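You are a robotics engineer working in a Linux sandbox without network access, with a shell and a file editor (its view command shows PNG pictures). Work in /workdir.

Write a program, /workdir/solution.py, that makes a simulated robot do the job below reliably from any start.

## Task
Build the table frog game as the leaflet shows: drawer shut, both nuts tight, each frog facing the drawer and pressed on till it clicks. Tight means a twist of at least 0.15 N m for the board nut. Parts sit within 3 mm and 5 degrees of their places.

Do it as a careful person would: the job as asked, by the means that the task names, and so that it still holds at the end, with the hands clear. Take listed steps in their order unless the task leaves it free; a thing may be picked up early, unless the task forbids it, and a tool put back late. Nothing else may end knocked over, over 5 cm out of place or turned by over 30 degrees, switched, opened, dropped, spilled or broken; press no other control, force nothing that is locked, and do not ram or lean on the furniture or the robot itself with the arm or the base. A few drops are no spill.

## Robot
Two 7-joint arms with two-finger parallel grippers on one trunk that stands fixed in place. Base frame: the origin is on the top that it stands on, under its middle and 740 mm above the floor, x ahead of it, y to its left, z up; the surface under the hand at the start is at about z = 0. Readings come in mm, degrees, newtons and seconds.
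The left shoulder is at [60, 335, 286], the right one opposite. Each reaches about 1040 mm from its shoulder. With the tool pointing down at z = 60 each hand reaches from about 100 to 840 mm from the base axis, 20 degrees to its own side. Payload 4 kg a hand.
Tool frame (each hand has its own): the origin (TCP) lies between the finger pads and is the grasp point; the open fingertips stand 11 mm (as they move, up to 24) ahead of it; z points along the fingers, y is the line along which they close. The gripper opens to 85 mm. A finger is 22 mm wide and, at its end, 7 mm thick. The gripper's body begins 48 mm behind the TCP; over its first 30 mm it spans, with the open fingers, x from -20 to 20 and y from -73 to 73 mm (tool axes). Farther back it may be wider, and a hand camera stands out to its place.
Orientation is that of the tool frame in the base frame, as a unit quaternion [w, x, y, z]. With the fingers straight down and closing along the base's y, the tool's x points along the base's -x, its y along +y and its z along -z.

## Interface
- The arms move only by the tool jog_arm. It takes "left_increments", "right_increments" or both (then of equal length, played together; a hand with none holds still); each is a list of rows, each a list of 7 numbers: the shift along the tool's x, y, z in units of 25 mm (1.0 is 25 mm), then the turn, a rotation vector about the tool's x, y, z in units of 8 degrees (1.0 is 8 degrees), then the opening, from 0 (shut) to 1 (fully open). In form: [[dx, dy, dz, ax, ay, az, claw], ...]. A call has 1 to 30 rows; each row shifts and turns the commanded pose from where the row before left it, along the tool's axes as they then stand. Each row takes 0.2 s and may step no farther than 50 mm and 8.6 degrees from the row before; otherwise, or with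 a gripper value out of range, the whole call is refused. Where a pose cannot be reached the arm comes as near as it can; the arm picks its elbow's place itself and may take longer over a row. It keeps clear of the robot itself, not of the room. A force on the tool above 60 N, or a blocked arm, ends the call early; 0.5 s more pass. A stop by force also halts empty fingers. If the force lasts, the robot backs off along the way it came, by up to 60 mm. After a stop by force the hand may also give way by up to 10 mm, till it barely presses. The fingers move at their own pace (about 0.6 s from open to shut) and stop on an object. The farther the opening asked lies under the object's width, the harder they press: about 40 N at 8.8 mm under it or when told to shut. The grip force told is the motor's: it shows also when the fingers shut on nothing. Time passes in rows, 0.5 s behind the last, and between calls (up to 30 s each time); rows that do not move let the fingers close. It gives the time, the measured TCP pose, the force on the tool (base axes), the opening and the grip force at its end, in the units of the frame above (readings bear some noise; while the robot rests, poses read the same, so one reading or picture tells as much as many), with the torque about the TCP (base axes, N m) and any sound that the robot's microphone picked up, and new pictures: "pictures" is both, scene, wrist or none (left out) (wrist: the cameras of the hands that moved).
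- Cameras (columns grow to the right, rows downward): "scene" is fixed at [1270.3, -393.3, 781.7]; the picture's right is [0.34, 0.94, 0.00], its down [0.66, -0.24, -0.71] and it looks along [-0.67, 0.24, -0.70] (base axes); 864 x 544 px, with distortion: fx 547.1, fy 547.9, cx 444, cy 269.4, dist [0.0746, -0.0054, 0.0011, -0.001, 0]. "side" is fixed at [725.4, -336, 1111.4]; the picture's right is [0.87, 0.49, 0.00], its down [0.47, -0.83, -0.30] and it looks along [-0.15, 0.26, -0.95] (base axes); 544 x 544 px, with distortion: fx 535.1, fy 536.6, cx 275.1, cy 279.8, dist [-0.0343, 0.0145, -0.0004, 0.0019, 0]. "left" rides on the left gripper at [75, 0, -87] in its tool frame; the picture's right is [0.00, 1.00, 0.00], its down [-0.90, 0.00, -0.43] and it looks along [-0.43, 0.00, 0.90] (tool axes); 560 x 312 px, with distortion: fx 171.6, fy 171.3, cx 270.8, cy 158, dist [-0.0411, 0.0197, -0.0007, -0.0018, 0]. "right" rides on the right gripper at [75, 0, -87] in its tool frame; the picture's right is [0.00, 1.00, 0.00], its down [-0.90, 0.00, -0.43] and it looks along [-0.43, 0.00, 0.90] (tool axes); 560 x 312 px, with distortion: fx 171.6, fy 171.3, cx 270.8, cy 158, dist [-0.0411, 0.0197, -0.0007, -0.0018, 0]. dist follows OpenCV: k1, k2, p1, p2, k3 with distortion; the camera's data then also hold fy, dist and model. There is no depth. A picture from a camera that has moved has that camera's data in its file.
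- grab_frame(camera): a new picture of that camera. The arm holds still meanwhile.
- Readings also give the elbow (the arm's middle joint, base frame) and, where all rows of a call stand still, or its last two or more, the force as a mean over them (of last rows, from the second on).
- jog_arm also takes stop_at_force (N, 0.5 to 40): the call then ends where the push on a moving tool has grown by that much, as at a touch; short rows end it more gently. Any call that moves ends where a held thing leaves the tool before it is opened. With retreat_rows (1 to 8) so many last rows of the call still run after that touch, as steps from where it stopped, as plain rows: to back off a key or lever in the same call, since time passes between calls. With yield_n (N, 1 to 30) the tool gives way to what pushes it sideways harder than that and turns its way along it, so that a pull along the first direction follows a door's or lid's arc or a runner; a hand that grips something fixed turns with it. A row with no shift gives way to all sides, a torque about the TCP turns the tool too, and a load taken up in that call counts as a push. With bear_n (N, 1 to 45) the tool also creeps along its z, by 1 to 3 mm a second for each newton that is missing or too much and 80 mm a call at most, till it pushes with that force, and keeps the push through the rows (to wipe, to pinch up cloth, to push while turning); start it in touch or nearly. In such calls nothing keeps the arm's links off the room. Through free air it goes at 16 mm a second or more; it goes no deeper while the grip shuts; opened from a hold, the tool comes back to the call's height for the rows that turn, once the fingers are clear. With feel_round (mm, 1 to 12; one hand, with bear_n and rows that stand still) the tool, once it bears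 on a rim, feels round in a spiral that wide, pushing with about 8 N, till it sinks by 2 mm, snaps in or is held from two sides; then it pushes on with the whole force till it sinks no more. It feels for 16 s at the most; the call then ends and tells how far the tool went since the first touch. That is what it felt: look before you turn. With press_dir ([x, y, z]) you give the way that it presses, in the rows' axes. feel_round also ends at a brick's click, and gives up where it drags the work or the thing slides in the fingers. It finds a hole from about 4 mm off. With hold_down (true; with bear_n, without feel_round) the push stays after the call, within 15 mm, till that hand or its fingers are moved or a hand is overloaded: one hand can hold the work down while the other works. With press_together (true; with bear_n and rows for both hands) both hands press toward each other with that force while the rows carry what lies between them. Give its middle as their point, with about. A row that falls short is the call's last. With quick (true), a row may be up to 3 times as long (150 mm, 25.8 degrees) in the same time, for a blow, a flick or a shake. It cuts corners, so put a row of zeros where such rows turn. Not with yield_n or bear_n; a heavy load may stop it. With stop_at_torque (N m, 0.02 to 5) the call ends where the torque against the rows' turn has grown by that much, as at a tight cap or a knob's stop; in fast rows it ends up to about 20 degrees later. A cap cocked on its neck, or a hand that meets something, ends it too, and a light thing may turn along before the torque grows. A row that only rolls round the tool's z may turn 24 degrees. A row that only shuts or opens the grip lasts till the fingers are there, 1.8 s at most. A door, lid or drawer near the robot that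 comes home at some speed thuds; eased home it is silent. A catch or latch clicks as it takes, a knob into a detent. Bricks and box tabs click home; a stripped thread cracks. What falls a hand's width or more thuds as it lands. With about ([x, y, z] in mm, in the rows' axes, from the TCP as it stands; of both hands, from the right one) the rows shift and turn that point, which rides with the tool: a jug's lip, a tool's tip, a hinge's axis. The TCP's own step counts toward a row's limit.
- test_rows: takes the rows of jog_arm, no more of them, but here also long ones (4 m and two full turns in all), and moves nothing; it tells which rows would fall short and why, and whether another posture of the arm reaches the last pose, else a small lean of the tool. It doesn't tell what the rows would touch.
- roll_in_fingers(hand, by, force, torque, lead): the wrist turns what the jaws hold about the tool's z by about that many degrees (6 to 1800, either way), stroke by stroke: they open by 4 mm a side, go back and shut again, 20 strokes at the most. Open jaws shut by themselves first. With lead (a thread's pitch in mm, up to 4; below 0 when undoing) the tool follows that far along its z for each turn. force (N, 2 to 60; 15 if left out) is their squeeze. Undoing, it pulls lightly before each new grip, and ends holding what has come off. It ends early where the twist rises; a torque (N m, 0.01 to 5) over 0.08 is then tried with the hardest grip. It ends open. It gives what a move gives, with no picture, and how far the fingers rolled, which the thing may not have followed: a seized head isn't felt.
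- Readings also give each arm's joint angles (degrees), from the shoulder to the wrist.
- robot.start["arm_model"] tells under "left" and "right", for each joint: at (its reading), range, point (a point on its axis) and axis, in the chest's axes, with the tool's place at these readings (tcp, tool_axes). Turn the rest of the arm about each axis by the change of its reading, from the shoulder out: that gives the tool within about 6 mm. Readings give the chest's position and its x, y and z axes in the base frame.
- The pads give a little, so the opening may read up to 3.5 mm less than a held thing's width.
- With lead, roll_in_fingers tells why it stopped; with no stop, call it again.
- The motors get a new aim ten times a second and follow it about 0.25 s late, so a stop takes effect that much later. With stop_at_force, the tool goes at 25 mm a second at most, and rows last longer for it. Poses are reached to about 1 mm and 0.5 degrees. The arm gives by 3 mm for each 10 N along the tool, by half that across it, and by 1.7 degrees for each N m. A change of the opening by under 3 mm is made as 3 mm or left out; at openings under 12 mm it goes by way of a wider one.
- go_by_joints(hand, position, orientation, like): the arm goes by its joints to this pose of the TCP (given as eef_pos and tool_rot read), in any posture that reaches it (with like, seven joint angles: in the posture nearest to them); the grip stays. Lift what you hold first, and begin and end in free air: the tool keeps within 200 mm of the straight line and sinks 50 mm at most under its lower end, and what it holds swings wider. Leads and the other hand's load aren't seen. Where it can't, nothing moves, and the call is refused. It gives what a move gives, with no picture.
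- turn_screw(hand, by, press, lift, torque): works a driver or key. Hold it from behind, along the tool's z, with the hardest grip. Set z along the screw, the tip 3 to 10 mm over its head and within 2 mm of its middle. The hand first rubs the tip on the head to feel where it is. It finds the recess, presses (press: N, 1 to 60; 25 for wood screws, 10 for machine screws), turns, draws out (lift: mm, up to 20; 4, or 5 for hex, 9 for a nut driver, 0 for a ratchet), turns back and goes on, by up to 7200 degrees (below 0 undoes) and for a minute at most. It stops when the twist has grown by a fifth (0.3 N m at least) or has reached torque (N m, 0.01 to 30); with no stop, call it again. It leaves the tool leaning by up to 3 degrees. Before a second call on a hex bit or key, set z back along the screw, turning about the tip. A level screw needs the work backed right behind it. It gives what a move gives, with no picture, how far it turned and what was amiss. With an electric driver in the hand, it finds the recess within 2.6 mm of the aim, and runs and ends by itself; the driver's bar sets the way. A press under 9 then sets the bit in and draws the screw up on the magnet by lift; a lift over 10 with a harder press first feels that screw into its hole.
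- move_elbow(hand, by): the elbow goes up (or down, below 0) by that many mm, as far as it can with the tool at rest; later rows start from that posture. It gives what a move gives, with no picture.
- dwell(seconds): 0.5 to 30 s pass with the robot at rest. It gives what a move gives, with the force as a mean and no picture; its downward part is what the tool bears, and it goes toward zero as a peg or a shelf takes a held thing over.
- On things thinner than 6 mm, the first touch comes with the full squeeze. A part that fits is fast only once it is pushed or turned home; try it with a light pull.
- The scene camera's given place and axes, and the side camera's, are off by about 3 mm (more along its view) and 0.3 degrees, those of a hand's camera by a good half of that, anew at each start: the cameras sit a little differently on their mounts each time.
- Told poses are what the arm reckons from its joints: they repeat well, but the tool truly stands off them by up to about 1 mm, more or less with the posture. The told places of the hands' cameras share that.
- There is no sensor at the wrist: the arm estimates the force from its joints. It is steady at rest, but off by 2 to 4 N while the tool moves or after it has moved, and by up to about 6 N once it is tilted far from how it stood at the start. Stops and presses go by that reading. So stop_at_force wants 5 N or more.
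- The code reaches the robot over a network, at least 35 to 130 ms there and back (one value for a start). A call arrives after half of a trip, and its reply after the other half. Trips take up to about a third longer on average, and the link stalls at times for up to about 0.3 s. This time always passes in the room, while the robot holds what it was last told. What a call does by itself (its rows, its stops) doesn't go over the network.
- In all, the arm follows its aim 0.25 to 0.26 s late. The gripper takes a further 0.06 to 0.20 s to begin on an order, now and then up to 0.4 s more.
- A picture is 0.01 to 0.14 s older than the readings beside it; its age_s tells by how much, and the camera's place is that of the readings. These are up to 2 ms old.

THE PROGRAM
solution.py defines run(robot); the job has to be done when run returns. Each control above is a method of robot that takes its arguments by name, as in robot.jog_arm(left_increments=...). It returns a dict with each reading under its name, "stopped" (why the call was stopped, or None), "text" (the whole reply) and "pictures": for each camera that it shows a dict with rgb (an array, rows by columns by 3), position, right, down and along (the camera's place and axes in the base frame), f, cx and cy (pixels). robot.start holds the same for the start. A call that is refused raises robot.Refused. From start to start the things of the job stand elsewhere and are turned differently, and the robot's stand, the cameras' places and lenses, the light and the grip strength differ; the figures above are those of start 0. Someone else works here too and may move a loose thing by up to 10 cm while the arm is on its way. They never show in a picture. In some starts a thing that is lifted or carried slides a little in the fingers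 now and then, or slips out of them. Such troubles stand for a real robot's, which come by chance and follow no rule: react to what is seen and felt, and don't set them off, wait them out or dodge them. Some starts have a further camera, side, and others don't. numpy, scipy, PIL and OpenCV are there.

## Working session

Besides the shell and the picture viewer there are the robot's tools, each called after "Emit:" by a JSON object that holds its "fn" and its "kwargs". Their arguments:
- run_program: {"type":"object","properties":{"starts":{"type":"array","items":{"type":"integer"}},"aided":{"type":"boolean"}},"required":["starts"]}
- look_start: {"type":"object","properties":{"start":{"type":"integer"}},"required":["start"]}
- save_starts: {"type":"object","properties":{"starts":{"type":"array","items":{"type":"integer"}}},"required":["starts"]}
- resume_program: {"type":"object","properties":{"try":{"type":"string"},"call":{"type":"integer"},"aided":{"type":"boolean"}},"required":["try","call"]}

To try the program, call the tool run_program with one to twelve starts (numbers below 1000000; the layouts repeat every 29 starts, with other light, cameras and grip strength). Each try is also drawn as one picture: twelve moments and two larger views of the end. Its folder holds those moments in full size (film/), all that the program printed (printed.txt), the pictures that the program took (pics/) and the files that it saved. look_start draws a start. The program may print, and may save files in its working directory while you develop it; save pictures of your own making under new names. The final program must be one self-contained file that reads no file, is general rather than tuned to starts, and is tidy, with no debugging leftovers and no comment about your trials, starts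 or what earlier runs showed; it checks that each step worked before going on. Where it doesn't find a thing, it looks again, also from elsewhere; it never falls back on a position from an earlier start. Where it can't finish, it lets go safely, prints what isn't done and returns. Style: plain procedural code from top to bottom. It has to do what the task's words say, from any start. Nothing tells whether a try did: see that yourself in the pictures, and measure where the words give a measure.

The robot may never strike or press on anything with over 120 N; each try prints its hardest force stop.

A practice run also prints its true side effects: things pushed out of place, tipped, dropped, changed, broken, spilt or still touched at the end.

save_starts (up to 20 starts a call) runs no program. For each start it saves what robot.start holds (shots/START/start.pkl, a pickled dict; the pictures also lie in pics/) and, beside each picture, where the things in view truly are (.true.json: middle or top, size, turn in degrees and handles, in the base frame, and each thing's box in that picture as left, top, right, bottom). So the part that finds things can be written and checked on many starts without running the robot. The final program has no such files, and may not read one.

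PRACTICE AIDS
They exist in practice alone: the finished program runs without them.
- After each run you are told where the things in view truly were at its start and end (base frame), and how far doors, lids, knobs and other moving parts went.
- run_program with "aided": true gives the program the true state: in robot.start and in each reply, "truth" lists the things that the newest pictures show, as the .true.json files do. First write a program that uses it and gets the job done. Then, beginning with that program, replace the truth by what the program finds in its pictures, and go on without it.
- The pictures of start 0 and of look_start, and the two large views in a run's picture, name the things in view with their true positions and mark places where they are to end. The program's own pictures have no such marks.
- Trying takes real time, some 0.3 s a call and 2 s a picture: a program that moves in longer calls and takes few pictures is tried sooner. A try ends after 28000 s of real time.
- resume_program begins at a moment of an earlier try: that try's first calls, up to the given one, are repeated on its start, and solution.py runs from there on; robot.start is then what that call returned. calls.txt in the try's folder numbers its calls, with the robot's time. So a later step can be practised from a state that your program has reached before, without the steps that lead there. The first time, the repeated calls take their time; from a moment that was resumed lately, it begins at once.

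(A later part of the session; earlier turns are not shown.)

```bash
cd /workdir && cat dev/i_handle.py
```

```text
# ---------------------------------------------------------------- choosing a hand and a grip

def options_for(name):
    """Each grip of a thing with each hand; those that went wrong before cost more."""
    return [{**grip, "hand": hand, "key": (name, hand, i), "cost": grip["cost"] + S["failures"].get((name, hand, i), 0)}
            for hand in HANDS for i, grip in enumerate(kind_of(name)["grips"])]


def off_table(poses, option):
    """Whether the hand keeps off the table at each of these tool poses."""
    blocks = hand_blocks(option["width"])
    return (clearance(poses, blocks[:10], [TABLE]) > 0.5) & (clearance(poses, blocks[10:], [TABLE]) > 8)


def workable(name, options, track, stage):
    """The options with which a thing can be led along a track of its poses, and be let go at the end; the best first.

    Each gets, under the stage's name, the posture to begin in: "take" goes the way backward, "put" forward."""
    found = []
    for hand in HANDS:
        still = thing_blocks(name, *HANDS) + POST + [column(other(hand))]
        mine = [option for option in options if option["hand"] == hand and off_table(track[-1] @ option["pose"], option)[0]]
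        poses = [o["pose"] @ o["slant"] if stage == "take" else o["pose"] for o in mine]
        paths = np.array([[T @ pose for T in track] + [backed(track[-1] @ pose, d) for d in (20, 45, 70)] for pose in poses])
        rooms = np.array([clearance(path, hand_blocks(o["gape"]), still + [column(hand)]).min() for o, path in zip(mine, paths)])
        free = np.flatnonzero(rooms > 0.5)
        if len(free):
            Q, costs = postures_for(hand, paths[free] if stage == "take" else paths[free, ::-1], still + [TABLE])
            found += [{**mine[i], stage: q, "cost": mine[i]["cost"] + cost + 3 * max(0, 8 - rooms[i])}
                      for i, q, cost in zip(free, Q, costs) if np.isfinite(cost)]
    return sorted(found, key=lambda option: option["cost"])


def downward(T):
    return [raised(T, 70), raised(T, 25), T]


def way_out(name):
    """The poses, from the top down, through which a thing is lifted: higher if it lies on other things."""
    T = pose_of(name)
    resting = T if S["things"][name]["on"] else settled(kind_of(name), T)
    return downward(resting)[bool(S["things"][name]["on"]) or resting is not T:]


def off_known_table(spots, inset=0):
    """How far spots are from lying so far inside the part of the table that is known: among the things and the arms' feet."""
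    return np.array([max(0, inset - cv2.pointPolygonTest(S["table"], spot.tolist(), True)) for spot in spots])


def table_poses(inset, step, turns):
    spots = level_grid(MIDDLE, step, 1500 // step)[:, :2]
    return np.array([shift(*spot) for spot in spots[off_known_table(spots, inset) == 0]])[:, None] @ [turn("z", yaw) for yaw in turns]


def awkwardness(spots):
    """Grows where an arm has to stretch for a spot, or to fold."""
    far = np.linalg.norm(np.reshape(spots, (-1, 1, 2)) - [S["arm"][hand]["points"][1, :2] for hand in HANDS], axis=2)
    near = np.minimum(far.min(1) - 330, np.linalg.norm(np.reshape(spots, (-1, 2)), axis=1) - 280)
    return 0.1 * np.maximum(0, far.max(1) - 560) + 0.2 * np.maximum(0, -near)


def free_poses(name, rest, reserved):
    """Poses in which a thing could rest on the table, clear of everything, the roomy and handy ones first."""
    skin = apply(rest, kind_of(name)["skin"][:, :3])
    middle, half = (skin.max(0) + skin.min(0))[:2] / 2, np.ptp(skin, axis=0)[:2] / 2
    frames = table_poses(10 + half.min() / 2, 20, yaw_of(pose_of("cabinet")) + np.arange(0, 360, 45)).reshape(-1, 4, 4)
    still = thing_blocks(name, *HANDS) + POST + [column(hand) for hand in HANDS]
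    room = clearance(frames, [block(-half[0], half[0], -half[1], half[1], 0, 150)], still + list(reserved), 80.0)
    cost = awkwardness(frames[:, :2, 3]) - 0.4 * room + 0.01 * np.linalg.norm(frames[:, :2, 3] - pose_of(name)[:2, 3], axis=1)
    cost += RANDOM.uniform(0, 15, len(cost))
    return [frames[i] @ shift(*-middle) @ rest for i in np.argsort(cost) if room[i] > 8]


def plan_stopover(name, taking, wanted, reserved):
    """A grip, and a pose on the table from which one of the wanted grips can be had, or from which it can be stood up."""
    lying = max(kind_of(name)["rests"], key=lambda rest: rest[2, :3] @ pose_of(name)[2, :3])
    standing = [o for o in options_for(name) if off_table(np.array([o["tipped"], lying]) @ o["pose"], o).all()]
    for rest, later, first in ((np.eye(4), wanted, taking), (lying, standing, [{**o, "tipped": np.eye(4)} for o in taking])):
        first = [{**o, "pose": o["tipped"] @ o["pose"]} for o in first if off_table(rest @ o["tipped"] @ o["pose"], o)[0]][:8]
        plans = []
        for T in free_poses(name, rest, reserved)[:80] if first and later else []:
            putting = workable(name, first, downward(T), "put")
            again = putting and workable(name, later[:10], downward(T)[1:], "take")
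            if again:
                best = putting[0]
                plans.append((best["cost"] + again[0]["cost"] + len(plans), {**best, "pose": inv(best["tipped"]) @ best["pose"]}, T @ best["tipped"]))
            if len(plans) == 8:
                break
        if plans:
            return min(plans, key=lambda plan: plan[0])
    return np.inf, None, None


def arms_apart(postures):
    """How far each arm keeps from the other arm and its hand, given a posture for each hand."""
    left, right = (arm_blocks(hand, postures[hand]) for hand in HANDS)
    return min(clearance(np.eye(4), left[:2], right, 90.0)[0], clearance(np.eye(4), right[:2], left, 90.0)[0])


def plan_handover(name, taking, wanted):
    """A grip, and the other hand's grip that takes the thing over from it in the air, each with its posture there."""
    pairs = [(first, then) for first in taking[:30] for then in wanted if first["hand"] != then["hand"] and np.all(clearance(
        [inv(first["pose"]) @ backed(then["pose"], back) for back in (0, 25, 70)], hand_blocks(then["gape"]), hand_blocks(first["gape"])) > 5)]
    poses = np.array([nudge([*RANDOM.normal([430, 0, 330], [70, 110, 40]), *vector]) @ shift(*-kind_of(name)["middle"])
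                      for vector in Rotation.from_quat(RANDOM.normal(size=(500, 4))).as_rotvec(degrees=True)])
    still, plans = thing_blocks(name) + POST + [TABLE], []
    for pair in sorted(pairs, key=lambda pair: pair[0]["cost"] + pair[1]["cost"] + RANDOM.uniform(0, 10))[:8]:
        fit = poses[np.all([(poses @ o["pose"])[:, 2, 2] < 0 for o in pair], 0)][:60]
        fit = fit[np.all([clearance(fit @ o["pose"], hand_blocks(85), still) > 30 for o in pair], 0)]
        if len(fit):
            (A, a), (B, b) = (postures_for(o["hand"], [[backed(T @ o["pose"], back) for back in backs] for T in fit], still)
                              for o, backs in zip(pair, ((70, 35, 0), (0, 35, 70))))
            for i in np.argsort(a + b)[:6]:
                if arms_apart({pair[0]["hand"]: A[i], pair[1]["hand"]: B[i]}) > 80:
                    plans.append((a[i] + b[i] + pair[0]["cost"] + pair[1]["cost"], {**pair[0], "put": A[i]}, {**pair[1], "take": B[i]}))
    return min(plans + [(np.inf, None, None)], key=lambda plan: plan[0])


def arc(length, degrees):
    """The shift of a plate's free edge while the plate is raised, from lying along x, about its other edge."""
    return shift(length * (np.cos(np.radians(degrees)) - 1) + degrees / 22, 0, length * np.sin(np.radians(degrees)))


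def plan_raising(name):
    """For the backboard lying flat: a frame on one edge, the length across, a hand to bar that edge and one to lift."""
    def pushers(x, facing, lean, width, slants):
        poses = [flat(x, 0, facing, 22 * np.sin(np.radians(lean)) + 5) @ DOWN @ turn("y", -lean) @ turn("x", slant)
                 @ shift(11, 0, -fingertip(width) - 0.13 * abs(slant)) for slant in slants]
        return [{"hand": hand, "pose": pose, "width": width, "gape": width, "slant": np.eye(4), "cost": abs(slant)}
                for hand in HANDS for pose, slant in zip(poses, slants)]

    T, plans = on_table(kind_of(name), pose_of(name)), []
    upward = flat(*apply(T, kind_of(name)["middle"])[:2], np.degrees(np.arctan2(T[1, 2], T[0, 2])))
    for yaw, length, extra in ((0, 128, 0), (90, 180, 100), (270, 180, 100), (180, 128, 150)):
        frame = upward @ turn("z", yaw) @ shift(-length / 2)
        track = [frame @ arc(length, degrees) for degrees in (90, 60, 30, 0)]
        bars = workable(name, pushers(-8, 0, 22, 50, (0,)) + pushers(-8, 0, 22, 0, (-25, 25)), [frame], "take")
        for lifter in bars and workable(name, pushers(length + 10, 180, 9, 50, (0,)) + pushers(length + 10, 180, 9, 0, (-20, 20)), track, "take"):
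            hand, q = lifter["hand"], lifter["take"]
            postures = q, follow(hand, q, track[0] @ lifter["pose"], 8)[0][0]
            plans += [(bar["cost"] + lifter["cost"] + extra, frame, length, bar, lifter) for bar in bars if bar["hand"] != hand
                      and all(arms_apart({bar["hand"]: bar["take"], hand: posture}) > 40 for posture in postures)]
    return min(plans, key=lambda plan: plan[0])[1:] if plans else None


# ---------------------------------------------------------------- keeping track of things

def locate(views, name, slack=3.0):
    """Corrects the pose of a thing, after that of what bears it, by pictures; slack is how far off it may be."""
    part, on = shape_of(name), S["things"][name]["on"]
    if on in S["things"]:
        locate(views, on, slack)
    T, screens = pose_of(name), thing_blocks(name)
    starts = [T]
    if on == "holder":
        starts += [T @ shift(along) @ turn("x", lean) for along in (0, -8, 8) for lean in (0, -5, 5, -10, 10)][1:]
    if part["round"]:
        starts += [T @ turn("z", spun) for spun in range(30, 360, 30)]
    if name.startswith("nut") and not on:
        starts += [T @ part["rests"][1]]
    if on in S["things"]:
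        spreads, axes = np.array([0.6, 0.6, 0.4, 1, 0.4, 0.4]) * slack, T
    elif on or settled(part, T) is T:
        spreads, axes = np.full(6, 0.7 * slack), T
    else:
        rocking = 2.5 if part["round"] and T[2, 2] < 0.9 else 0.2
        spreads, axes = np.array([slack, slack, 0.3 * slack, rocking, rocking, slack]), np.eye(4)
        starts = [on_table(part, start) for start in starts] if slack > 1 else starts
    spreads[5] = 0.01 if part["symmetry"] <= 10 else 12 if part["round"] and T[2, 2] > 0.9 else spreads[5]
    fit = lambda T: refine(views, part, T, spreads, screens, (4, 3, 2, 1.5), axes)
    fits = [best_fit(fit, starts[0], 4, 0.7)] + [fit(start) for start in starts[1:]]
    if on is None and slack > 1 and max(share for _, share in fits) < 0.72:
        fits += [fit(found) for merit, found, _ in search(name, views, T[:3, 3], 110, 2) if merit > 0.82]
    T, share = fits[np.argmax([share + 0.04 * (i == 0) for i, (_, share) in enumerate(fits)])]
    DBG('  locate', name, '%.2f' % share, D(inv(pose_of(name)) @ T), 'others %.2f' % max([f[1] for f in fits if gap(f[0], T)[1] > 20] + [0]) if part["round"] else '', len(views), ERR(name, T))
    if share < (0.58 if part["round"] else 0.5):
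        S["lost"].add(name)
        raise Trouble(f"the {name} isn't where it was")
    T = facing(views, name, T)
    far, angle = gap(pose_of(name), T)
    put(name, T, on)
    if far > 15 or angle > 15:
        raise Trouble(f"the {name} has moved")


def inspect(name):
    """Corrects the pose of a thing by pictures from two sides; tells whether one of them at least shows it there."""
    views = views_round(apply(pose_of(name), kind_of(name)["middle"]), 2, 200 if kind_of(name)["cell"] > 3 else 160)
    for some in [views, views] + [[view] for view in views]:
        lost = set(S["lost"])
        try:
            locate(some, name)
            return True
        except Trouble:
            S["lost"] = lost
    return False


def see_held(views, hand):
    """Corrects, by pictures, how a thing sits in the fingers: it may have slid down or swung between the pads."""
    name = held_by(hand)
    part, grip = kind_of(name), S["things"][name]["grip"]["pose"]
    seat = S["things"][name]["pose"] @ grip
    seat = seat if part["round"] else nudge([seat[0, 3], 0, seat[2, 3], 0, rotvec(seat)[1], 0])
    axes = tool(hand) @ shift(0, 0, fingertip(opening_of(hand)) - 8)
    axes = axes @ turn("y", np.degrees(np.arctan2(-axes[2, 0], -axes[2, 2])))
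    spreads = [len(views), 0.5, 4, 0.5 if part["round"] else 1.5, 4, 0.01 if part["symmetry"] <= 10 else 8 if part["round"] else 1.5]
    part = {**part, "middle": apply(inv(pose_of(name)), axes[:3, 3])}
    fits = [refine(views, part, raised(tool(hand) @ start @ inv(grip), -down), spreads, thing_blocks(name), axes=axes)
            for start in (seat, np.eye(4)) for down in (0, 5, 10)]
    T, share = fits[np.argmax([share + 0.03 * (i == 0) for i, (_, share) in enumerate(fits)])]
    DBG('  held', name, '%.2f' % share, D(inv(tool(hand)) @ T @ grip), len(views), ERR(name, T))
    if share > 0.45:
        put(name, T, hand)


def find_lost():
    """Looks again for each thing that wasn't where it was thought to be; one that was dropped may lie anyhow."""
    for name, thing in S["things"].items():
        if name in S["lost"] and thing["on"] not in HANDS:
            if thing.pop("dropped", False) or not is_found(name) or not inspect(name):
                find_again(name)
                note_place(name)
        S["lost"].discard(name)


# ---------------------------------------------------------------- taking and putting

def let_go(hand):
    """Opens the fingers and draws the hand back; what it held stays on the table unless it is told otherwise."""
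    name = held_by(hand)
    put(name, pose_of(name))
    set_claw(hand, S["things"][name]["grip"]["gape"])
    glide(hand, backed(tool(hand), 70), pace=15)


def come_near(option, name=None):
    """Brings a hand, with its fingers set, to where it begins its way to a grip."""
    if not name or held_by(other(option["hand"])) != name:
        park(other(option["hand"]))
    set_claw(option["hand"], option["gape"])
    travel(option["hand"], option["take"])


def pick(name, option):
    """Takes a thing with this hand and grip, and lifts it."""
    hand = option["hand"]
    S["failures"][option["key"]] = S["failures"].get(option["key"], 0) + 15
    DBG('pick', name, option["key"], '%.0f' % option["cost"], P(pose_of(name)), P(pose_of(name) @ option["pose"]))
    come_near(option, name)
    locate([look(hand)], name)
    grasp = pose_of(name) @ option["pose"] @ option["slant"]
    glide(hand, backed(grasp, 60), backed(grasp, 30), pace=12)
    glide(hand, grasp, pace=5, stop_at_force=10)
    arrived = gap(tool(hand), grasp)[0] < 3
    if arrived:
        glide(hand, blend(grasp, pose_of(name) @ option["pose"], 0.65), pace=2)
        set_claw(hand, 0)
    DBG('  grasp', D(inv(grasp) @ tool(hand)), 'opening', opening_of(hand), 'of', option["width"], S["now"][hand + "_grip_force"])
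    if not arrived or abs(opening_of(hand) - option["width"] + 1) > 4.5:
        set_claw(hand, option["gape"])
        glide(hand, backed(tool(hand), 70), pace=15)
        S["lost"].add(name)
        raise Trouble(f"the fingers didn't get hold of the {name}")
    bearer, gape, lifted = S["things"][name]["on"], S["things"][name].get("grip", option)["gape"], way_out(name)
    x, _, z = (inv(tool(hand)) @ pose_of(name) @ option["pose"])[:3, 3]
    S["things"][name].update(on=hand, pose=shift(x, 0, z) @ inv(option["pose"]), grip=option)
    if bearer in HANDS:
        set_claw(bearer, gape)
        glide(bearer, backed(tool(bearer), 70), pace=12)
    elif not bearer and len(lifted) == 2:
        glide(hand, raised(tool(hand), 25), pace=6)
    elif glide(hand, raised(tool(hand), lifted[0][2, 3] - lifted[-1][2, 3]), pace=4, stop_at_force=9 if bearer else 18):
        let_go(hand)
        put(name, pose_of(name), bearer)
        S["lost"].add(name)
        raise Trouble(f"the {name} is stuck")
    if bearer not in HANDS and len(lifted) == 2:
        glide(hand, backed(tool(hand), 45), pace=12)
    S["failures"][option["key"]] -= 15
    see_held([look(hand)], hand)


def holding(name, T):
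    """The tool pose that brings a held thing into this pose."""
    return T @ inv(S["things"][name]["pose"])


def set_down(hand, T):
    """Lowers the held thing onto the table."""
    name = held_by(hand)
    see_held([look(hand)], hand)
    glide(hand, holding(name, raised(T, 60)), holding(name, raised(T, 20)), pace=12)
    glide(hand, holding(name, raised(T, -2)), pace=4, stop_at_force=7)
    DBG('  set down', name, D(inv(T) @ pose_of(name)), S["now"][hand + "_ft_force"])
    if pose_of(name)[2, 3] - T[2, 3] > 7:
        glide(hand, raised(tool(hand), 60), pace=12)
        raise Trouble(f"something is in the way under the {name}")
    let_go(hand)
    put(name, on_table(kind_of(name), pose_of(name)))
    locate([look(hand)], name)


def carry(name, option):
    """Takes a thing, unless the hand has it already, and brings it to the start of the option's track."""
    if not held_by(option["hand"]):
        pick(name, option)
    park(other(option["hand"]))
    travel(option["hand"], option["put"])


def takings(name, options):
    """Of these options, the ones by which a thing can be taken now; or the one by which it is held."""
    thing = S["things"][name]
    if thing["on"] in HANDS:
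        return [{**thing["grip"], "pose": inv(thing["pose"]), "cost": 0}]
    return workable(name, options, way_out(name), "take")


def finals(name):
    return sorted((option for option in options_for(name) if option["final"]), key=lambda option: option["cost"])


def plan_drag(name):
    """Shifts, from the last one back, that lead a thing past the others to a place where the hands get at it."""
    T, part, size = pose_of(name), kind_of(name), 41
    moves = np.array([shift(*point) for point in level_grid((0, 0, 0), 20, size)])
    still = thing_blocks(name, *HANDS) + POST + [column(hand) for hand in HANDS]
    room = clearance(moves @ raised(T, 2), part["blocks"], still, 60.0)
    spots = (apply(T, part["middle"]) + moves[:, :3, 3])[:, :2]
    toll = (2 * np.maximum(0, 8 - room) + 0.2 * off_known_table(spots, 30)).reshape(size, size)
    far = np.where(np.arange(size ** 2) == size ** 2 // 2, 0, 1e6).reshape(size, size)
    for _ in range(size):
        far = np.minimum(far, ndimage.grey_erosion(far, structure=-np.hypot(*np.mgrid[-1:2, -1:2])) + toll)
    cost = far.ravel() + 0.3 * (awkwardness(spots) - room) + RANDOM.uniform(0, 5, size ** 2) + 1e3 * (far.ravel() < 1.5)
    thing, ends = dict(S["things"][name]), np.argsort(cost)[:200:3]
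    for end in (*ends, ends[0]):
        put(name, on_table(part, moves[end] @ T))
        if plan_raising(name) if name == "backboard" else takings(name, options_for(name)):
            break
    S["things"][name].update(thing)
    path = [end]
    while far.flat[path[-1]]:
        near = np.flatnonzero(np.linalg.norm(spots - spots[path[-1]], axis=1) < 30)
        path.append(near[far.flat[near].argmin()])
    return list(moves[path])


def drag(name):
    """Presses shut fingers on a thing that no grip gets at, and draws it to where there is more room."""
    T, part, moves = pose_of(name), kind_of(name), plan_drag(name)
    skin, middle = apply(T, part["skin"][:, :3]), apply(T, part["middle"])
    top = max(skin, key=lambda point: point[2] - 2 * np.linalg.norm((point - middle)[:2]))
    touches = [grip for closing in range(0, 180, 30) for z, leans in ((10, (0,)), (13, (-15, 15, -30, 30, -50, 50)))
               for grip in turned(inv(T), grips(top + z * UP, 0, closing, leans, 0))]
    S["lost"].add(name)
    while len(moves) > 1:
        track = [move @ T for move in moves[:-1:3]] + [raised(T, 8)]
        if workable(name, [{**grip, "hand": hand} for hand in HANDS for grip in touches], track, "take"):
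            hand, _ = reach_for(name, touches, track)
            glide(hand, raised(tool(hand), -20), pace=3, stop_at_force=6)
            DBG('drag', name, moves[0][:3, 3], len(moves), P(T), P(tool(hand)), S["now"][hand + "_ft_force"])
            glide(hand, *[move @ tool(hand) for move in moves[::-1]], pace=8, bear_n=7, press_dir=(-UP @ tool(hand)[:3, :3]).tolist())
            DBG('  dragged', P(tool(hand)), S["now"][hand + "_ft_force"])
            glide(hand, raised(tool(hand), 10), backed(raised(tool(hand), 10), 60), pace=10)
            put(name, moves[0] @ T)
            S["things"][name]["dropped"] = settled(part, T) is T
            raise Trouble(f"the {name} had to be drawn into the open")
        moves = moves[1 + len(moves) // 4:]
    raise Trouble(f"no hand gets at the {name}")


def raise_plate(name, frame, length, bar, lifter):
    """Pushes a lying plate against one hand's fingertips, and tips it up with the other's till it stands on its edge."""
    lying = inv(frame) @ on_table(kind_of(name), pose_of(name))
    park(lifter["hand"])
    for option in (bar, lifter):
        hand = option["hand"]
        set_claw(hand, option["gape"])
        travel(hand, option["take"])
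        glide(hand, raised(frame, 10) @ option["pose"], pace=10, stop_at_force=12)
        glide(hand, raised(frame, -9) @ option["pose"], pace=2, stop_at_force=6)
        glide(hand, raised(tool(hand), 1))
        DBG('  at the edge', D(inv(frame) @ tool(hand) @ inv(option["pose"])), S["now"][hand + "_ft_force"])
    glide(hand, frame @ shift(-26) @ inv(frame) @ tool(hand), pace=3, stop_at_force=7)
    bear(hand, -frame[:3, 0], 9, 5, hold_down=True)
    start = inv(frame) @ tool(hand)
    DBG('  pinched', D(start @ inv(lifter["pose"])), S["now"][hand + "_ft_force"])
    for degrees in range(15, 91, 15):
        inward = (frame @ turn("y", 7.5 - degrees))[:3, 0]
        bear(hand, -inward, 9, 6, frame @ arc(length, degrees) @ start @ inv(tool(hand)), hold_down=True)
        DBG('  raised', degrees, D(inv(frame @ arc(length, degrees) @ start) @ tool(hand)), S["now"][hand + "_ft_force"])
    glide(hand, raised(tool(hand), 8), pace=2)
    glide(hand, raised(tool(hand), 50), pace=10)
    glide(bar["hand"], backed(tool(bar["hand"]), 70), pace=6)
    put(name, frame @ shift((start @ inv(lifter["pose"]))[0, 3] + 18) @ turn("y", -90) @ lying)
    S["lost"].add(name)
    raise Trouble(f"the {name} had to be stood up")


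def move_aside(name, wanted, reserved=()):
    """Moves a thing toward where one of the wanted grips gets at it: to a free spot, into the other hand or into the open."""
    empty_hands(name)
    taking = [option for option in takings(name, options_for(name)) if S["failures"].get(option["key"], 0) < 30 or S["things"][name]["on"] in HANDS]
    _, option, T = plan_stopover(name, taking, wanted, reserved) if name != "backboard" else (0, None, None)
    if option:
        DBG('stopover', name, P(T))
        carry(name, option)
        return set_down(option["hand"], T)
    for later in (wanted, options_for(name)):
        _, option, then = plan_handover(name, taking, later)
        if option:
            DBG('handover', name, option["key"], then["key"])
            carry(name, option)
            see_held([look(option["hand"])], option["hand"])
            return pick(name, then)
    if S["things"][name]["on"] in HANDS:
        raise Trouble(f"there is no way to take the {name} anew")
    if not inspect(name):
        S["lost"].add(name)
        raise Trouble(f"the {name} isn't where it was")
    lying = name == "backboard" and apply(pose_of(name), kind_of(name)["skin"][:, :3])[:, 2].max() < 13
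    raising = lying and plan_raising(name)
    if raising:
        DBG('raise', P(raising[0]), raising[1], raising[2]["hand"], raising[2]["gape"], raising[3]["gape"])
        return raise_plate(name, *raising)
    return None if not taking and takings(name, options_for(name)) else drag(name)


def empty_hands(but=None):
    for hand in HANDS:
        if held_by(hand) not in (None, but):
            move_aside(held_by(hand), finals(held_by(hand)))


def fetch(name, track):
    """Brings a thing to the start of a track, in a grip that can lead it along that; returns the hand."""
    empty_hands(name)
    for _ in range(4):
        ending = workable(name, finals(name), track, "put")
        direct = workable(name, [option for option in takings(name, ending) if option["final"]], track, "put")
        DBG('fetch', name, len(ending), len(direct), ['%.0f' % o["cost"] for o in direct[:3]])
        if direct:
            carry(name, direct[0])
            return direct[0]["hand"]
        if not ending:
            break
        move_aside(name, ending)
    raise Trouble(f"no grip leads the {name} to its place")


def reach_for(name, ways, track):
    """Brings an empty hand, in the best of these grips, to the last of a thing's poses; returns the hand and the grip."""
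    empty_hands()
    options = workable(name, [{**grip, "hand": hand} for hand in HANDS for grip in ways], track, "take")
    if not options:
        raise Trouble(f"no hand gets at the {name}")
    come_near(options[0])
    glide(options[0]["hand"], track[-1] @ options[0]["pose"], pace=10, stop_at_force=12)
    return options[0]["hand"], options[0]["pose"]


def watch(hand, point, way):
    """Brings the other hand to where it sees a point by the held thing from the front or the back, clear of its way."""
    busy = arm_blocks(hand, joints(hand)) + placed(tool(hand), blocks_on(hand))
    poses = [aimed(point, distance, yaw_of(pose_of(held_by(hand))) + face + aside, lean)
             for aside in (0, -20, 20, -40, 40, -55, 55) for distance, lean in ((270, -30), (330, -25)) for face in (90, 270)]
    poses = [T for T in poses if not hidden((T @ MOUNT)[:3, 3], point[None], busy[:2] + busy[12:17], 10)[0]]
    S["watched"] = bool(poses) and go_to(other(hand), poses, busy + placed(shift(*way), busy))
    DBG('  watch', S["watched"], D(inv(pose_of(held_by(hand))) @ tool(other(hand)) @ MOUNT))


def pictures_of_work(hand, slack):
    """A hand's picture of the work and, if the other hand watches, that one's too, set right by what both see well."""
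    views = [look(hand)]
    if S["watched"]:
        both = "drawer" if held_by(hand) == "drawer" else "cabinet"
        if both == "drawer":
            see_held(views, hand)
        else:
            locate(views, both, slack)
        second, T = look(other(hand)), pose_of(both)
        seen, share = best_fit(lambda T: refine([second], shape_of(both), T, [2, 2, 2, 0.2, 0.2, 0.3], thing_blocks(both)), T, 3, 0.75)
        DBG('  witness', '%.2f' % share, D(inv(T) @ seen))
        views.append({**second, "pose": T @ inv(seen) @ second["pose"]})
    return views


def look_at_work(hand, base, slack):
    """Corrects, by pictures, the poses of what a hand holds and of the thing that it is to go into."""
    views = pictures_of_work(hand, slack)
    see_held(views, hand)
    locate(views, base, slack)


def aim(hand, base, goal):
    """Brings the held thing into a pose given in another thing's frame, by pictures that show them both."""
    name = held_by(hand)
    for slack in (3, 1, 1, 1):
        look_at_work(hand, base, slack)
        far, angle = gap(pose_of(name), pose_of(base) @ goal)
        DBG('  aim', D(inv(pose_of(base) @ goal) @ pose_of(name)))
        glide(hand, holding(name, pose_of(base) @ goal), pace=10, stop_at_force=12)
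        if far < 2 and angle < 1.5:
            return


def insert(hand, base, goal, depth):
    """Lowers the held thing, by depth, into its goal in the base's frame; where it catches, it feels for the opening.

    A thing that is wedged is left as it is."""
    name = held_by(hand)

    def left():
        return (inv(pose_of(base) @ goal) @ pose_of(name))[2, 3]

    def lower(far):
        stopped = glide(hand, shift(*-pose_of(base)[:3, 2] * far) @ tool(hand), pace=4, stop_at_force=7)
        DBG('  slid', D(inv(pose_of(base) @ goal) @ pose_of(name)), S["now"][hand + "_ft_force"])
        return stopped

    for feel in (2, 3, 4):
        aim(hand, base, raised(goal, depth + 4))
        lower(left() + 1)
        if left() > max(depth - 4, depth / 2):
            bear(hand, -UP, 9, feel_round=feel)
            DBG('  felt', D(inv(pose_of(base) @ goal) @ pose_of(name)), S["now"][hand + "_ft_force"])
        if 2 < left() < depth - 2:
            lower(left() + 1)
        see_held(pictures_of_work(hand, 1), hand)
        DBG('  inserted', D(inv(pose_of(base) @ goal) @ pose_of(name)), S["now"][hand + "_ft_force"])
        if left() < 2 + 0.06 * depth or (lower(left() - depth - 8) and left() < depth - 2):
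            return
    raise Trouble(f"the {name} doesn't go into the {base}")
```

```bash
cd /workdir && cat dev/j_job.py dev/k_run.py dev/f_move.py
```

```text
# ---------------------------------------------------------------- the job

PLACES = {  # in the leaflet's order: what each part goes into, its pose in that, and how deep it goes in
    "drawer": ("cabinet", shift(0, -25, 11), 126),
    "divider 1": ("drawer", flat(-26, 17, 90, 5), 29), "divider 2": ("drawer", flat(26, 17, 90, 5), 29),
    "board": ("cabinet", shift(0, -12.5, 62), 14),
    "nut 1": ("cabinet", shift(-88, -42, 70), 6), "nut 2": ("cabinet", shift(88, -42, 70), 6),
    "small frog 1": ("board", shift(-60, 32.5, 8), 7), "small frog 2": ("board", shift(60, 32.5, 8), 7),
    "big frog": ("board", shift(0, 32.5, 8), 7),
    "wheel": ("board", shift(0, -27.5, 16.3), 11),
    "backboard": ("cabinet", shift(0, 63, 62), 18)}
WORKROOM = [block(-95, 95, -75, 75, 0, 150), block(-100, 100, -255, -75, 0, 150),  # the cabinet and the drawer's way to it
            block(-88, 88, -42, -42, 250, 400, 100)]  # the hand as it turns the nuts


def home_of(name):
    base, goal, _ = PLACES[name]
    return pose_of(base) @ goal


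def track_of(name):
    """The poses through which a part is led to its place."""
    if name == "drawer":
        return [home_of(name) @ shift(0, -out, up) for out, up in ((140, 70), (140, 2), (90, 2), (35, 2))]
    return [raised(home_of(name), height) for height in (PLACES[name][2] + 55, PLACES[name][2] + 15, 0)]


def is_in(name):
    return S["things"][name]["on"] == PLACES[name][0]


def sits(name):
    """Whether a part is in its place, as last seen; a nut or the wheel may be turned about its axis."""
    home, T = home_of(name), pose_of(name)
    far = np.linalg.norm(apply(home, kind_of(name)["middle"]) - apply(T, kind_of(name)["middle"]))
    axes = {"nut": [2], "wheel": [0]}.get(S["things"][name]["kind"], [0, 1, 2])
    return is_in(name) and far < 2.5 and all(home[:3, i] @ T[:3, i] > np.cos(np.radians(4)) for i in axes)


def note_place(name):
    """Notes it if a part that was looked for anew lies in its place, on the last of its way there, or in the holder."""
    part = kind_of(name)
    places = [PLACES[name]] if name in PLACES else []
    if name.startswith(("divider", "backboard")):
        places += [("holder", shift(0, y, 10), 3) for y in (-50, 0, 50)]
    point, way = ((0, 70, 0), (0, -1, 0)) if name == "drawer" else ((0, 0, 0), UP) if name.startswith(("divider", "backboard")) else (part["middle"], UP)
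    for base, goal, depth in places:
        for flip in part["flips"][:1 if name == "backboard" else None]:
            off = inv(pose_of(base) @ goal) @ pose_of(name) @ flip
            out = (apply(off, point) - point) * [base != "holder", 1, 1]
            turned_right = off[0, 0] > 0.98 or name.startswith(("nut", "small frog", "big frog"))
            near = np.linalg.norm(np.cross(out, way)) < (10 if name == "drawer" else 4) and out @ way < depth + 1
            if near and turned_right and (off[2, 2] > 0.975 or name == "wheel") and abs(off[0, 3]) < 30:
                upright = base == "holder" and name != "backboard"
                return put(name, pose_of(base) @ goal @ (shift(off[0, 3]) if upright else off), base)
    return None


def hindrances():
    """With the cabinet where it is now thought to be: how many parts no grip would get at in their turn.

    It is infinite if a part couldn't be led to its place."""
    count = 0
    for name, (base, _, _) in PLACES.items():
        options = workable(name, finals(name), track_of(name), "put")
        if not options or (name == "backboard" and is_found(name) and not takings(name, options)):
            return np.inf
        count += is_found(name) and not takings(name, options_for(name))
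        put(name, home_of(name), base)
    return count


def plan_workplace():
    """A pose for the cabinet with room to work on it, and the loose things that are in the way there."""
    now = on_table(KINDS["cabinet"], pose_of("cabinet"))
    poses = np.concatenate([[now], *table_poses(80, 25, range(0, 360, 15))])
    cost = awkwardness(poses[:, :2, 3]) + 0.01 * np.linalg.norm(poses[:, :2, 3] - now[:2, 3], axis=1)
    cost[1:] += S["bother"]
    loose = [name for name in PLACES if S["things"][name]["on"] is None and name != "drawer"]
    fixed = clearance(poses, WORKROOM, thing_blocks("cabinet", *loose) + POST + [column(hand) for hand in HANDS], 60.0)
    cost += np.where((fixed > 8) & (off_known_table((poses @ shift(0, -170))[:, :2, 3], 50) == 0), 0.3 * (60 - fixed), np.inf)
    keep = np.flatnonzero(np.isfinite(cost))
    in_way = np.array([clearance(poses[keep], WORKROOM, placed(pose_of(name), kind_of(name)["blocks"])) < 8 for name in loose])
    cost = cost[keep] + np.array([50 if name == "board" else 25 for name in loose]) @ in_way
    taking = takings("cabinet", options_for("cabinet"))
    things, plans = S["things"], []
    for i in np.argsort(cost)[:40]:
        if plans and (len(plans) == 8 or cost[i] > min(plans)[0]):
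            break
        T, blocking = poses[keep[i]], [name for name, hit in zip(loose, in_way[:, i]) if hit]
        S["things"] = {name: {**thing, "pose": AWAY} if name in blocking else dict(thing) for name, thing in things.items()}
        movable = keep[i] == 0 or workable("cabinet", taking, downward(T), "put")
        put("cabinet", T)
        hindered = hindrances() if movable else np.inf
        S["things"] = things
        if np.isfinite(hindered):
            plans.append((cost[i] + 40 * hindered, keep[i], T, blocking))
    if not plans:
        raise Trouble("there is no room to work on the cabinet")
    _, index, T, blocking = min(plans)
    DBG('workplace', P(T), 'stay' if index == 0 else 'move', blocking, ['%.0f' % plan[0] for plan in plans])
    return T, blocking, index > 0


def place_cabinet():
    """Makes room to work on the cabinet, by moving it or what lies near it."""
    empty_hands("cabinet")
    for _ in range(6):
        T, blocking, move = plan_workplace()
        if blocking:
            move_aside(blocking[0], finals(blocking[0]), placed(T, WORKROOM))
        elif move:
            set_down(fetch("cabinet", downward(T)), T)
            S["bother"] += 20
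        else:
            return
    raise Trouble("the cabinet didn't get to a place with room")


def leave(hand, T):
    """Lets go of a part that has been put in, and looks how it sits."""
    name = held_by(hand)
    let_go(hand)
    put(name, T, PLACES[name][0])
    locate(pictures_of_work(hand, 3), name)
    DBG('  left', name, D(inv(home_of(name)) @ pose_of(name)))


def slide_in(hand, name):
    """Leads the held drawer in, one corner first: that nudges the cabinet into line if it is a little off."""
    base, goal, _ = PLACES[name]

    def at(out, aside=0.0, askew=0.0):
        return goal @ flat(80 + aside, 76 - out, askew, 2) @ shift(-80, -76)

    watch(hand, apply(pose_of(base), (0, -55, 50)), apply(turn("z", yaw_of(pose_of(base))), (0, 105, -68)))
    aim(hand, base, raised(at(140), 13))
    aim(hand, base, at(133, -3, 5))
    for stage in ([at(118, -3, 5), at(118, 1.2, 5), at(116, 0.8), at(100, 0.3)], [at(36)]):
        glide(hand, *[holding(name, pose_of(base) @ T) for T in stage], pace=3, stop_at_force=12)
        look_at_work(hand, base, 3)
        DBG('  slid', D(inv(pose_of(base) @ stage[-1]) @ pose_of(name)), S["now"][hand + "_ft_force"])
    if gap(pose_of(name), pose_of(base) @ at(36))[0] > 25:
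        glide(hand, holding(name, pose_of(base) @ at(140)), pace=4, stop_at_force=12)
        raise Trouble(f"the {name} doesn't go into the {base}")


def fit_drawer(name):
    """Slides the drawer in as far as the fingers allow, then pushes it shut by its knob."""
    base = PLACES[name][0]
    if not is_in(name):
        if S["things"][name]["on"] not in HANDS or not workable(name, takings(name, []), track_of(name), "put"):
            place_cabinet()
        hand = fetch(name, track_of(name))
        slide_in(hand, name)
        leave(hand, home_of(name) @ shift(0, (inv(home_of(name)) @ pose_of(name))[1, 3]))
    pushes = grips((0, -87, 17), 0, 90, (0,), 0) + grips((0, -88, 17), 0, 90, (-15, 15, -30, 30), 0)
    home = home_of(name)
    hand, push = reach_for(name, pushes, [home, pose_of(name) @ shift(0, -12)])
    glide(hand, home @ shift(0, 4) @ push, pace=4, stop_at_force=8)
    DBG('  pushed', D(inv(home) @ tool(hand) @ inv(push)), S["now"][hand + "_ft_force"])
    put(name, home @ shift(0, min(0, (inv(home) @ tool(hand) @ inv(push))[1, 3])), base)
    back = shift(*-15 * home[:3, 1]) @ tool(hand)
    glide(hand, back, backed(back, 70), pace=15)
    S["lost"].add(name)


def lower_in(name):
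    """Lowers a part into its place."""
    hand = fetch(name, track_of(name))
    if name.startswith(("divider", "backboard")):
        watch(hand, pose_of(name)[:3, 3] - 20 * UP, -75 * UP)
    insert(hand, *PLACES[name])
    leave(hand, home_of(name) if gap(home_of(name), pose_of(name))[0] < 4 else pose_of(name))


def fit_nut(name):
    """Sets a nut on its stud and turns it down till it is tight."""
    base, goal, depth = PLACES[name]
    if is_in(name):
        hand, _ = reach_for(name, finals(name), [raised(home_of(name), 3.5)])
    else:
        hand = fetch(name, track_of(name))
        aim(hand, base, raised(goal, depth + 4))
        glide(hand, holding(name, home_of(name)), pace=3, stop_at_force=6)
        DBG('  nut down', D(inv(home_of(name)) @ pose_of(name)), S["now"][hand + "_ft_force"])
        look_at_work(hand, base, 1)
        put(name, raised(home_of(name), depth), base)
    height = finals(name)[0]["pose"][2, 3] + 3.5
    S["claw"][hand] = 38
    for _ in range(5):
        stopped = call("roll_in_fingers", hand=hand, by=1800, force=20, torque=0.25, lead=1)
        DBG('  rolled', D(inv(home_of(name) @ shift(0, 0, height)) @ tool(hand) @ DOWN), opening_of(hand))
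        if stopped:
            break
        glide(hand, home_of(name) @ flat(0, 0, yaw_of(inv(home_of(name)) @ tool(hand) @ DOWN), height) @ DOWN, pace=2)
    if "twist" in str(stopped):
        put(name, home_of(name), base)
        S["fast"].add(name)
    glide(hand, backed(tool(hand), 70), pace=15)
    S["lost"].add(name)


def fit_frog(name):
    """Sets a frog on its peg; once it is seen there, takes it by its body, turns it to the front and presses it on."""
    base, goal, depth = PLACES[name]
    if name not in S["fast"] and not (is_in(name) and gap(pose_of(name), home_of(name))[0] < 3):
        hand = fetch(name, track_of(name))
        S["clicks"] = 0
        insert(hand, base, raised(goal, 2), depth - 2)
        leave(hand, home_of(name))
    else:
        askew = yaw_of(inv(home_of(name)) @ pose_of(name))
        taken = home_of(name) @ turn("z", askew)
        righted = taken @ turn("z", -np.clip(askew, -50, 50))
        hand, grip = reach_for(name, kind_of(name)["presses"], [righted, taken])
        set_claw(hand, 0)
        if opening_of(hand) < 0.7 * kind_of(name)["presses"][0]["width"]:
            S["lost"].add(name)
            raise Trouble(f"the fingers didn't get hold of the {name}")
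        DBG('  body', '%.1f' % askew, D(inv(taken @ grip) @ tool(hand)), opening_of(hand))
        glide(hand, tool(hand) @ inv(taken @ grip) @ righted @ grip, stop_at_torque=0.3)
        put(name, righted, base)
        for force in (20, 30, 38, 45, 45):
            if not S["clicks"] and abs(askew) < 5:
                bear(hand, -UP, force, 8)
                DBG('  pressed', force, (inv(home_of(name)) @ tool(hand) @ shift(0, 0, fingertip(opening_of(hand))))[:3, 3], S["now"][hand + "_ft_force"], opening_of(hand))
        set_claw(hand, kind_of(name)["presses"][0]["gape"])
        glide(hand, backed(tool(hand), 70), pace=15)
    if S["clicks"]:
        S["fast"].add(name)
    S["lost"].add(name)


def is_done(name):
    return sits(name) and (name in S["fast"] or not name.startswith(("nut", "small frog", "big frog")))


def check():
    """Looks at the game from all sides, and more closely at each part that shows and isn't seen in its place."""
    views = views_round(apply(pose_of("cabinet"), (0, 0, 70)), 4, 240)
    for name in ("drawer", "small frog 1", "small frog 2", "big frog", "wheel", "backboard"):
        seen = S["things"][name]["pose"]
        with suppress(Trouble):
            locate(views, name)
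        DBG('  check', name, D(inv(home_of(name)) @ pose_of(name)))
        if is_done(name):
            S["things"][name]["pose"] = seen
        else:
            S["lost"].add(name)
    find_lost()
    return all(map(is_done, PLACES))


def clear_hands():
    """Puts down what the hands still hold, as gently as can be, and takes them away."""
    for hand in HANDS:
        name = held_by(hand)
        try:
            _, option, T = plan_stopover(name, takings(name, []), options_for(name), ()) if name else (0, None, None)
            if option:
                carry(name, option)
                set_down(hand, T)
        except Trouble as trouble:
            print(trouble)
        try:
            if held_by(hand):
                glide(hand, raised(tool(hand), -tool(hand)[2, 3]), pace=5, stop_at_force=7)
                let_go(hand)
            park(hand)
        except Trouble as trouble:
            print(trouble)


def persist(step, tries):
    """Repeats a step, after looking for what was lost, until it tells that it is done."""
    for _ in range(tries):
        try:
            find_lost()
            if step():
                return True
        except Trouble as trouble:
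            print(f"{trouble}"[:50])
            DBG('TROUBLE', trouble)
    return False


def build():
    """Puts in, in the leaflet's order, each part that isn't in its place yet; then checks the whole."""
    for name in PLACES:
        step = {"drawer": fit_drawer, "nut": fit_nut, "small frog": fit_frog, "big frog": fit_frog}.get(S["things"][name]["kind"], lower_in)
        if not persist(lambda: is_done(name) or step(name), 20):
            raise Stuck(f"the {name} doesn't get into its place")
        checkpoint(name)
    return check()


def run(robot):
    dev_begin(robot)
    try:
        if not persist(survey, 3):
            raise Stuck("the parts aren't to be seen clearly")
        checkpoint('survey')
        if not persist(build, 3):
            raise Stuck("not all parts stay in their places")
        print("The game is built.")
    except Stuck as reason:
        print(f"Not finished: {reason}. Not in place: {', '.join(name for name in PLACES if not is_done(name))}.")
    finally:
        clear_hands()
        true_report()


# ---------------------------------------------------------------- moving

class Trouble(Exception):
    """A step didn't go as it should; it is tried anew."""


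class Stuck(Exception):
    """The job can't go on."""


def call(control, **arguments):
    """Makes a call that moves the robot, keeps its readings and tells why it stopped, if it did."""
    try:
        S["now"] = getattr(S["robot"], control)(**arguments)
    except S["robot"].Refused as refusal:
        return f"refused: {refusal}"
    S["clicks"] += any(word in str(S["now"].get("heard")) for word in ("snap", "click"))
    for hand in HANDS:
        name = held_by(hand)
        if name and (opening_of(hand) < 0.3 * S["things"][name]["grip"]["width"] or f"{hand} hand): the held thing left" in str(S["now"]["stopped"])):
            put(name, pose_of(name))
            S["things"][name]["dropped"] = True
            S["lost"] |= {name} | {n for n in ("cabinet", "holder") if gap(pose_of(n), pose_of(name))[0] < 190}
            raise Trouble(f"the {name} slipped out of the fingers")
    return S["now"]["stopped"]


def play(hand, poses, **limits):
    """Leads the tool through the poses, a row for each."""
    steps = [inv(a) @ b for a, b in zip([tool(hand), *poses], poses)]
    rows = [[*step[:3, 3] / 25, *rotvec(step) / 8, S["claw"][hand] / 85] for step in steps]
    return call("jog_arm", **{hand + "_increments": np.array(rows).tolist()}, **limits)


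def glide(hand, *targets, pace=20.0, **limits):
    """Leads the tool along straight lines through the targets, by at most pace (mm) a row."""
    poses = [tool(hand)]
    for target in targets:
        start = poses[-1]
        far, angle = gap(start, target)
        count = int(max(far / pace, angle / 5)) + 1
        poses += [blend(start, target, (i + 1) / count) for i in range(count)]
    for first in range(1, len(poses), 30):
        stopped = play(hand, poses[first:first + 30], **limits)
        if stopped:
            return stopped
    return None


def set_claw(hand, opening):
    S["claw"][hand] = float(np.clip(opening, 0, 85))
    play(hand, [tool(hand)])


def bear(hand, way, force, rows=2, move=np.eye(4), **limits):
    """Lets the tool creep along a way (base frame) until it pushes with this force, and keep it through a move."""
    poses = [blend(tool(hand), move @ tool(hand), (i + 1) / rows) for i in range(rows)]
    return play(hand, poses, bear_n=force, press_dir=(way @ tool(hand)[:3, :3]).tolist(), **limits)


def swing(hand, goal, depth=0):
    """Goes by the joints, in pieces whose tool path stays near a straight line; tells whether the posture was kept."""
    start = joints(hand)
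    T = forward(hand, np.linspace(start, goal, 13))[2]
    straight = np.linspace(T[0, :3, 3], T[-1, :3, 3], 13)
    bowed = np.linalg.norm(T[:, :3, 3] - straight, axis=1).max() > 140 or T[:, 2, 3].min() < T[[0, -1], 2, 3].min() - 30
    x, y, z, w = Rotation.from_matrix(T[-1, :3, :3]).as_quat()
    stopped = "refused" if bowed and depth < 3 else call(
        "go_by_joints", hand=hand, position=T[-1, :3, 3].tolist(), orientation=[w, x, y, z], like=goal.tolist())
    if stopped and stopped.startswith("refused"):
        if depth < 4:
            return swing(hand, (start + goal) / 2, depth + 1) and swing(hand, goal, depth + 1)
        stopped = glide(hand, *T[4::4], stop_at_force=20)
    if stopped and "held thing left" not in stopped:
        raise Trouble(stopped)
    return not stopped and np.abs(joints(hand) - goal).max() < 6


def back_out(hand):
    """Draws a hand that is hemmed in along the straight line on which it gets clear best."""
    still = thing_blocks(hand) + robot_blocks(hand) + [TABLE]
    moving = hand_blocks(opening_of(hand)) + blocks_on(hand)
    ways = np.concatenate([sign * T[:3, :3].T for T in (tool(hand), pose_of("cabinet")) for sign in SIDES])
    paths = np.array([[shift(*far * way) @ tool(hand) for far in range(0, 131, 10)] for way in ways])
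    rooms = np.array([clearance(path, moving, still) for path in paths])
    gains = rooms + 10 * np.minimum.accumulate(np.minimum(rooms - rooms[:, :1], 0), 1) - np.arange(paths.shape[1])
    if rooms[0, 0] < 20:
        DBG('  back out', rooms[0, 0], np.unravel_index(gains.argmax(), gains.shape), gains.max())
        glide(hand, paths[np.unravel_index(gains.argmax(), gains.shape)], pace=5, stop_at_force=12)


def travel(hand, goal):
    """Brings the arm into the goal posture, clear of everything; where it takes another posture, it plans anew."""
    for _ in range(4):
        points, _, poses = forward(hand, [joints(hand), goal])
        at_pose = np.all(np.less(gap(*poses), (4, 2)))
        if at_pose and np.linalg.norm(points[0] - points[1], axis=1).max() < 40 and np.abs(joints(hand) - goal).max() < 45:
            return
        way = route(hand, goal)
        if way is None:
            DBG('  no way', joints(hand), goal)
            back_out(hand)
        elif not all(swing(hand, posture) for posture in way):
            DBG('  off the way', joints(hand), goal)
    if np.any(np.greater(gap(*forward(hand, [joints(hand), goal])[2]), (4, 2))):
        raise Trouble(f"no free way for the {hand} arm")


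def reach(hand, poses, more=()):
    """The best posture for each of these tool poses and its cost, which is infinite where the hand has no room."""
    still = thing_blocks(*HANDS) + POST + [column(other(hand)), S["ground"], *more]
    room = clearance(poses, hand_blocks(opening_of(hand)) + blocks_on(hand), still + [column(hand)])
    Q, cost = postures_for(hand, np.array(poses)[:, None], still)
    return Q, cost + np.where(room > 20, 0, np.inf)


def go_to(hand, poses, more=()):
    """Goes to the first of the tool poses that has room and can be reached; tells whether there was one."""
    Q, cost = reach(hand, poses, more)
    cost = cost + 3 * np.arange(len(poses))
    if np.isfinite(cost.min()):
        travel(hand, Q[cost.argmin()])
    return np.isfinite(cost.min())


def park(hand):
    """Takes an arm out of the other's way."""
    side = 1 if hand == "left" else -1
    S["watched"] = False
    spot = flat(300, 450 * side, 180 + 30 * side, 430) @ DOWN
    if gap(tool(hand), spot)[0] > 60:
        go_to(hand, [spot, raised(spot, 50), shift(50, 0, 0) @ spot])
```

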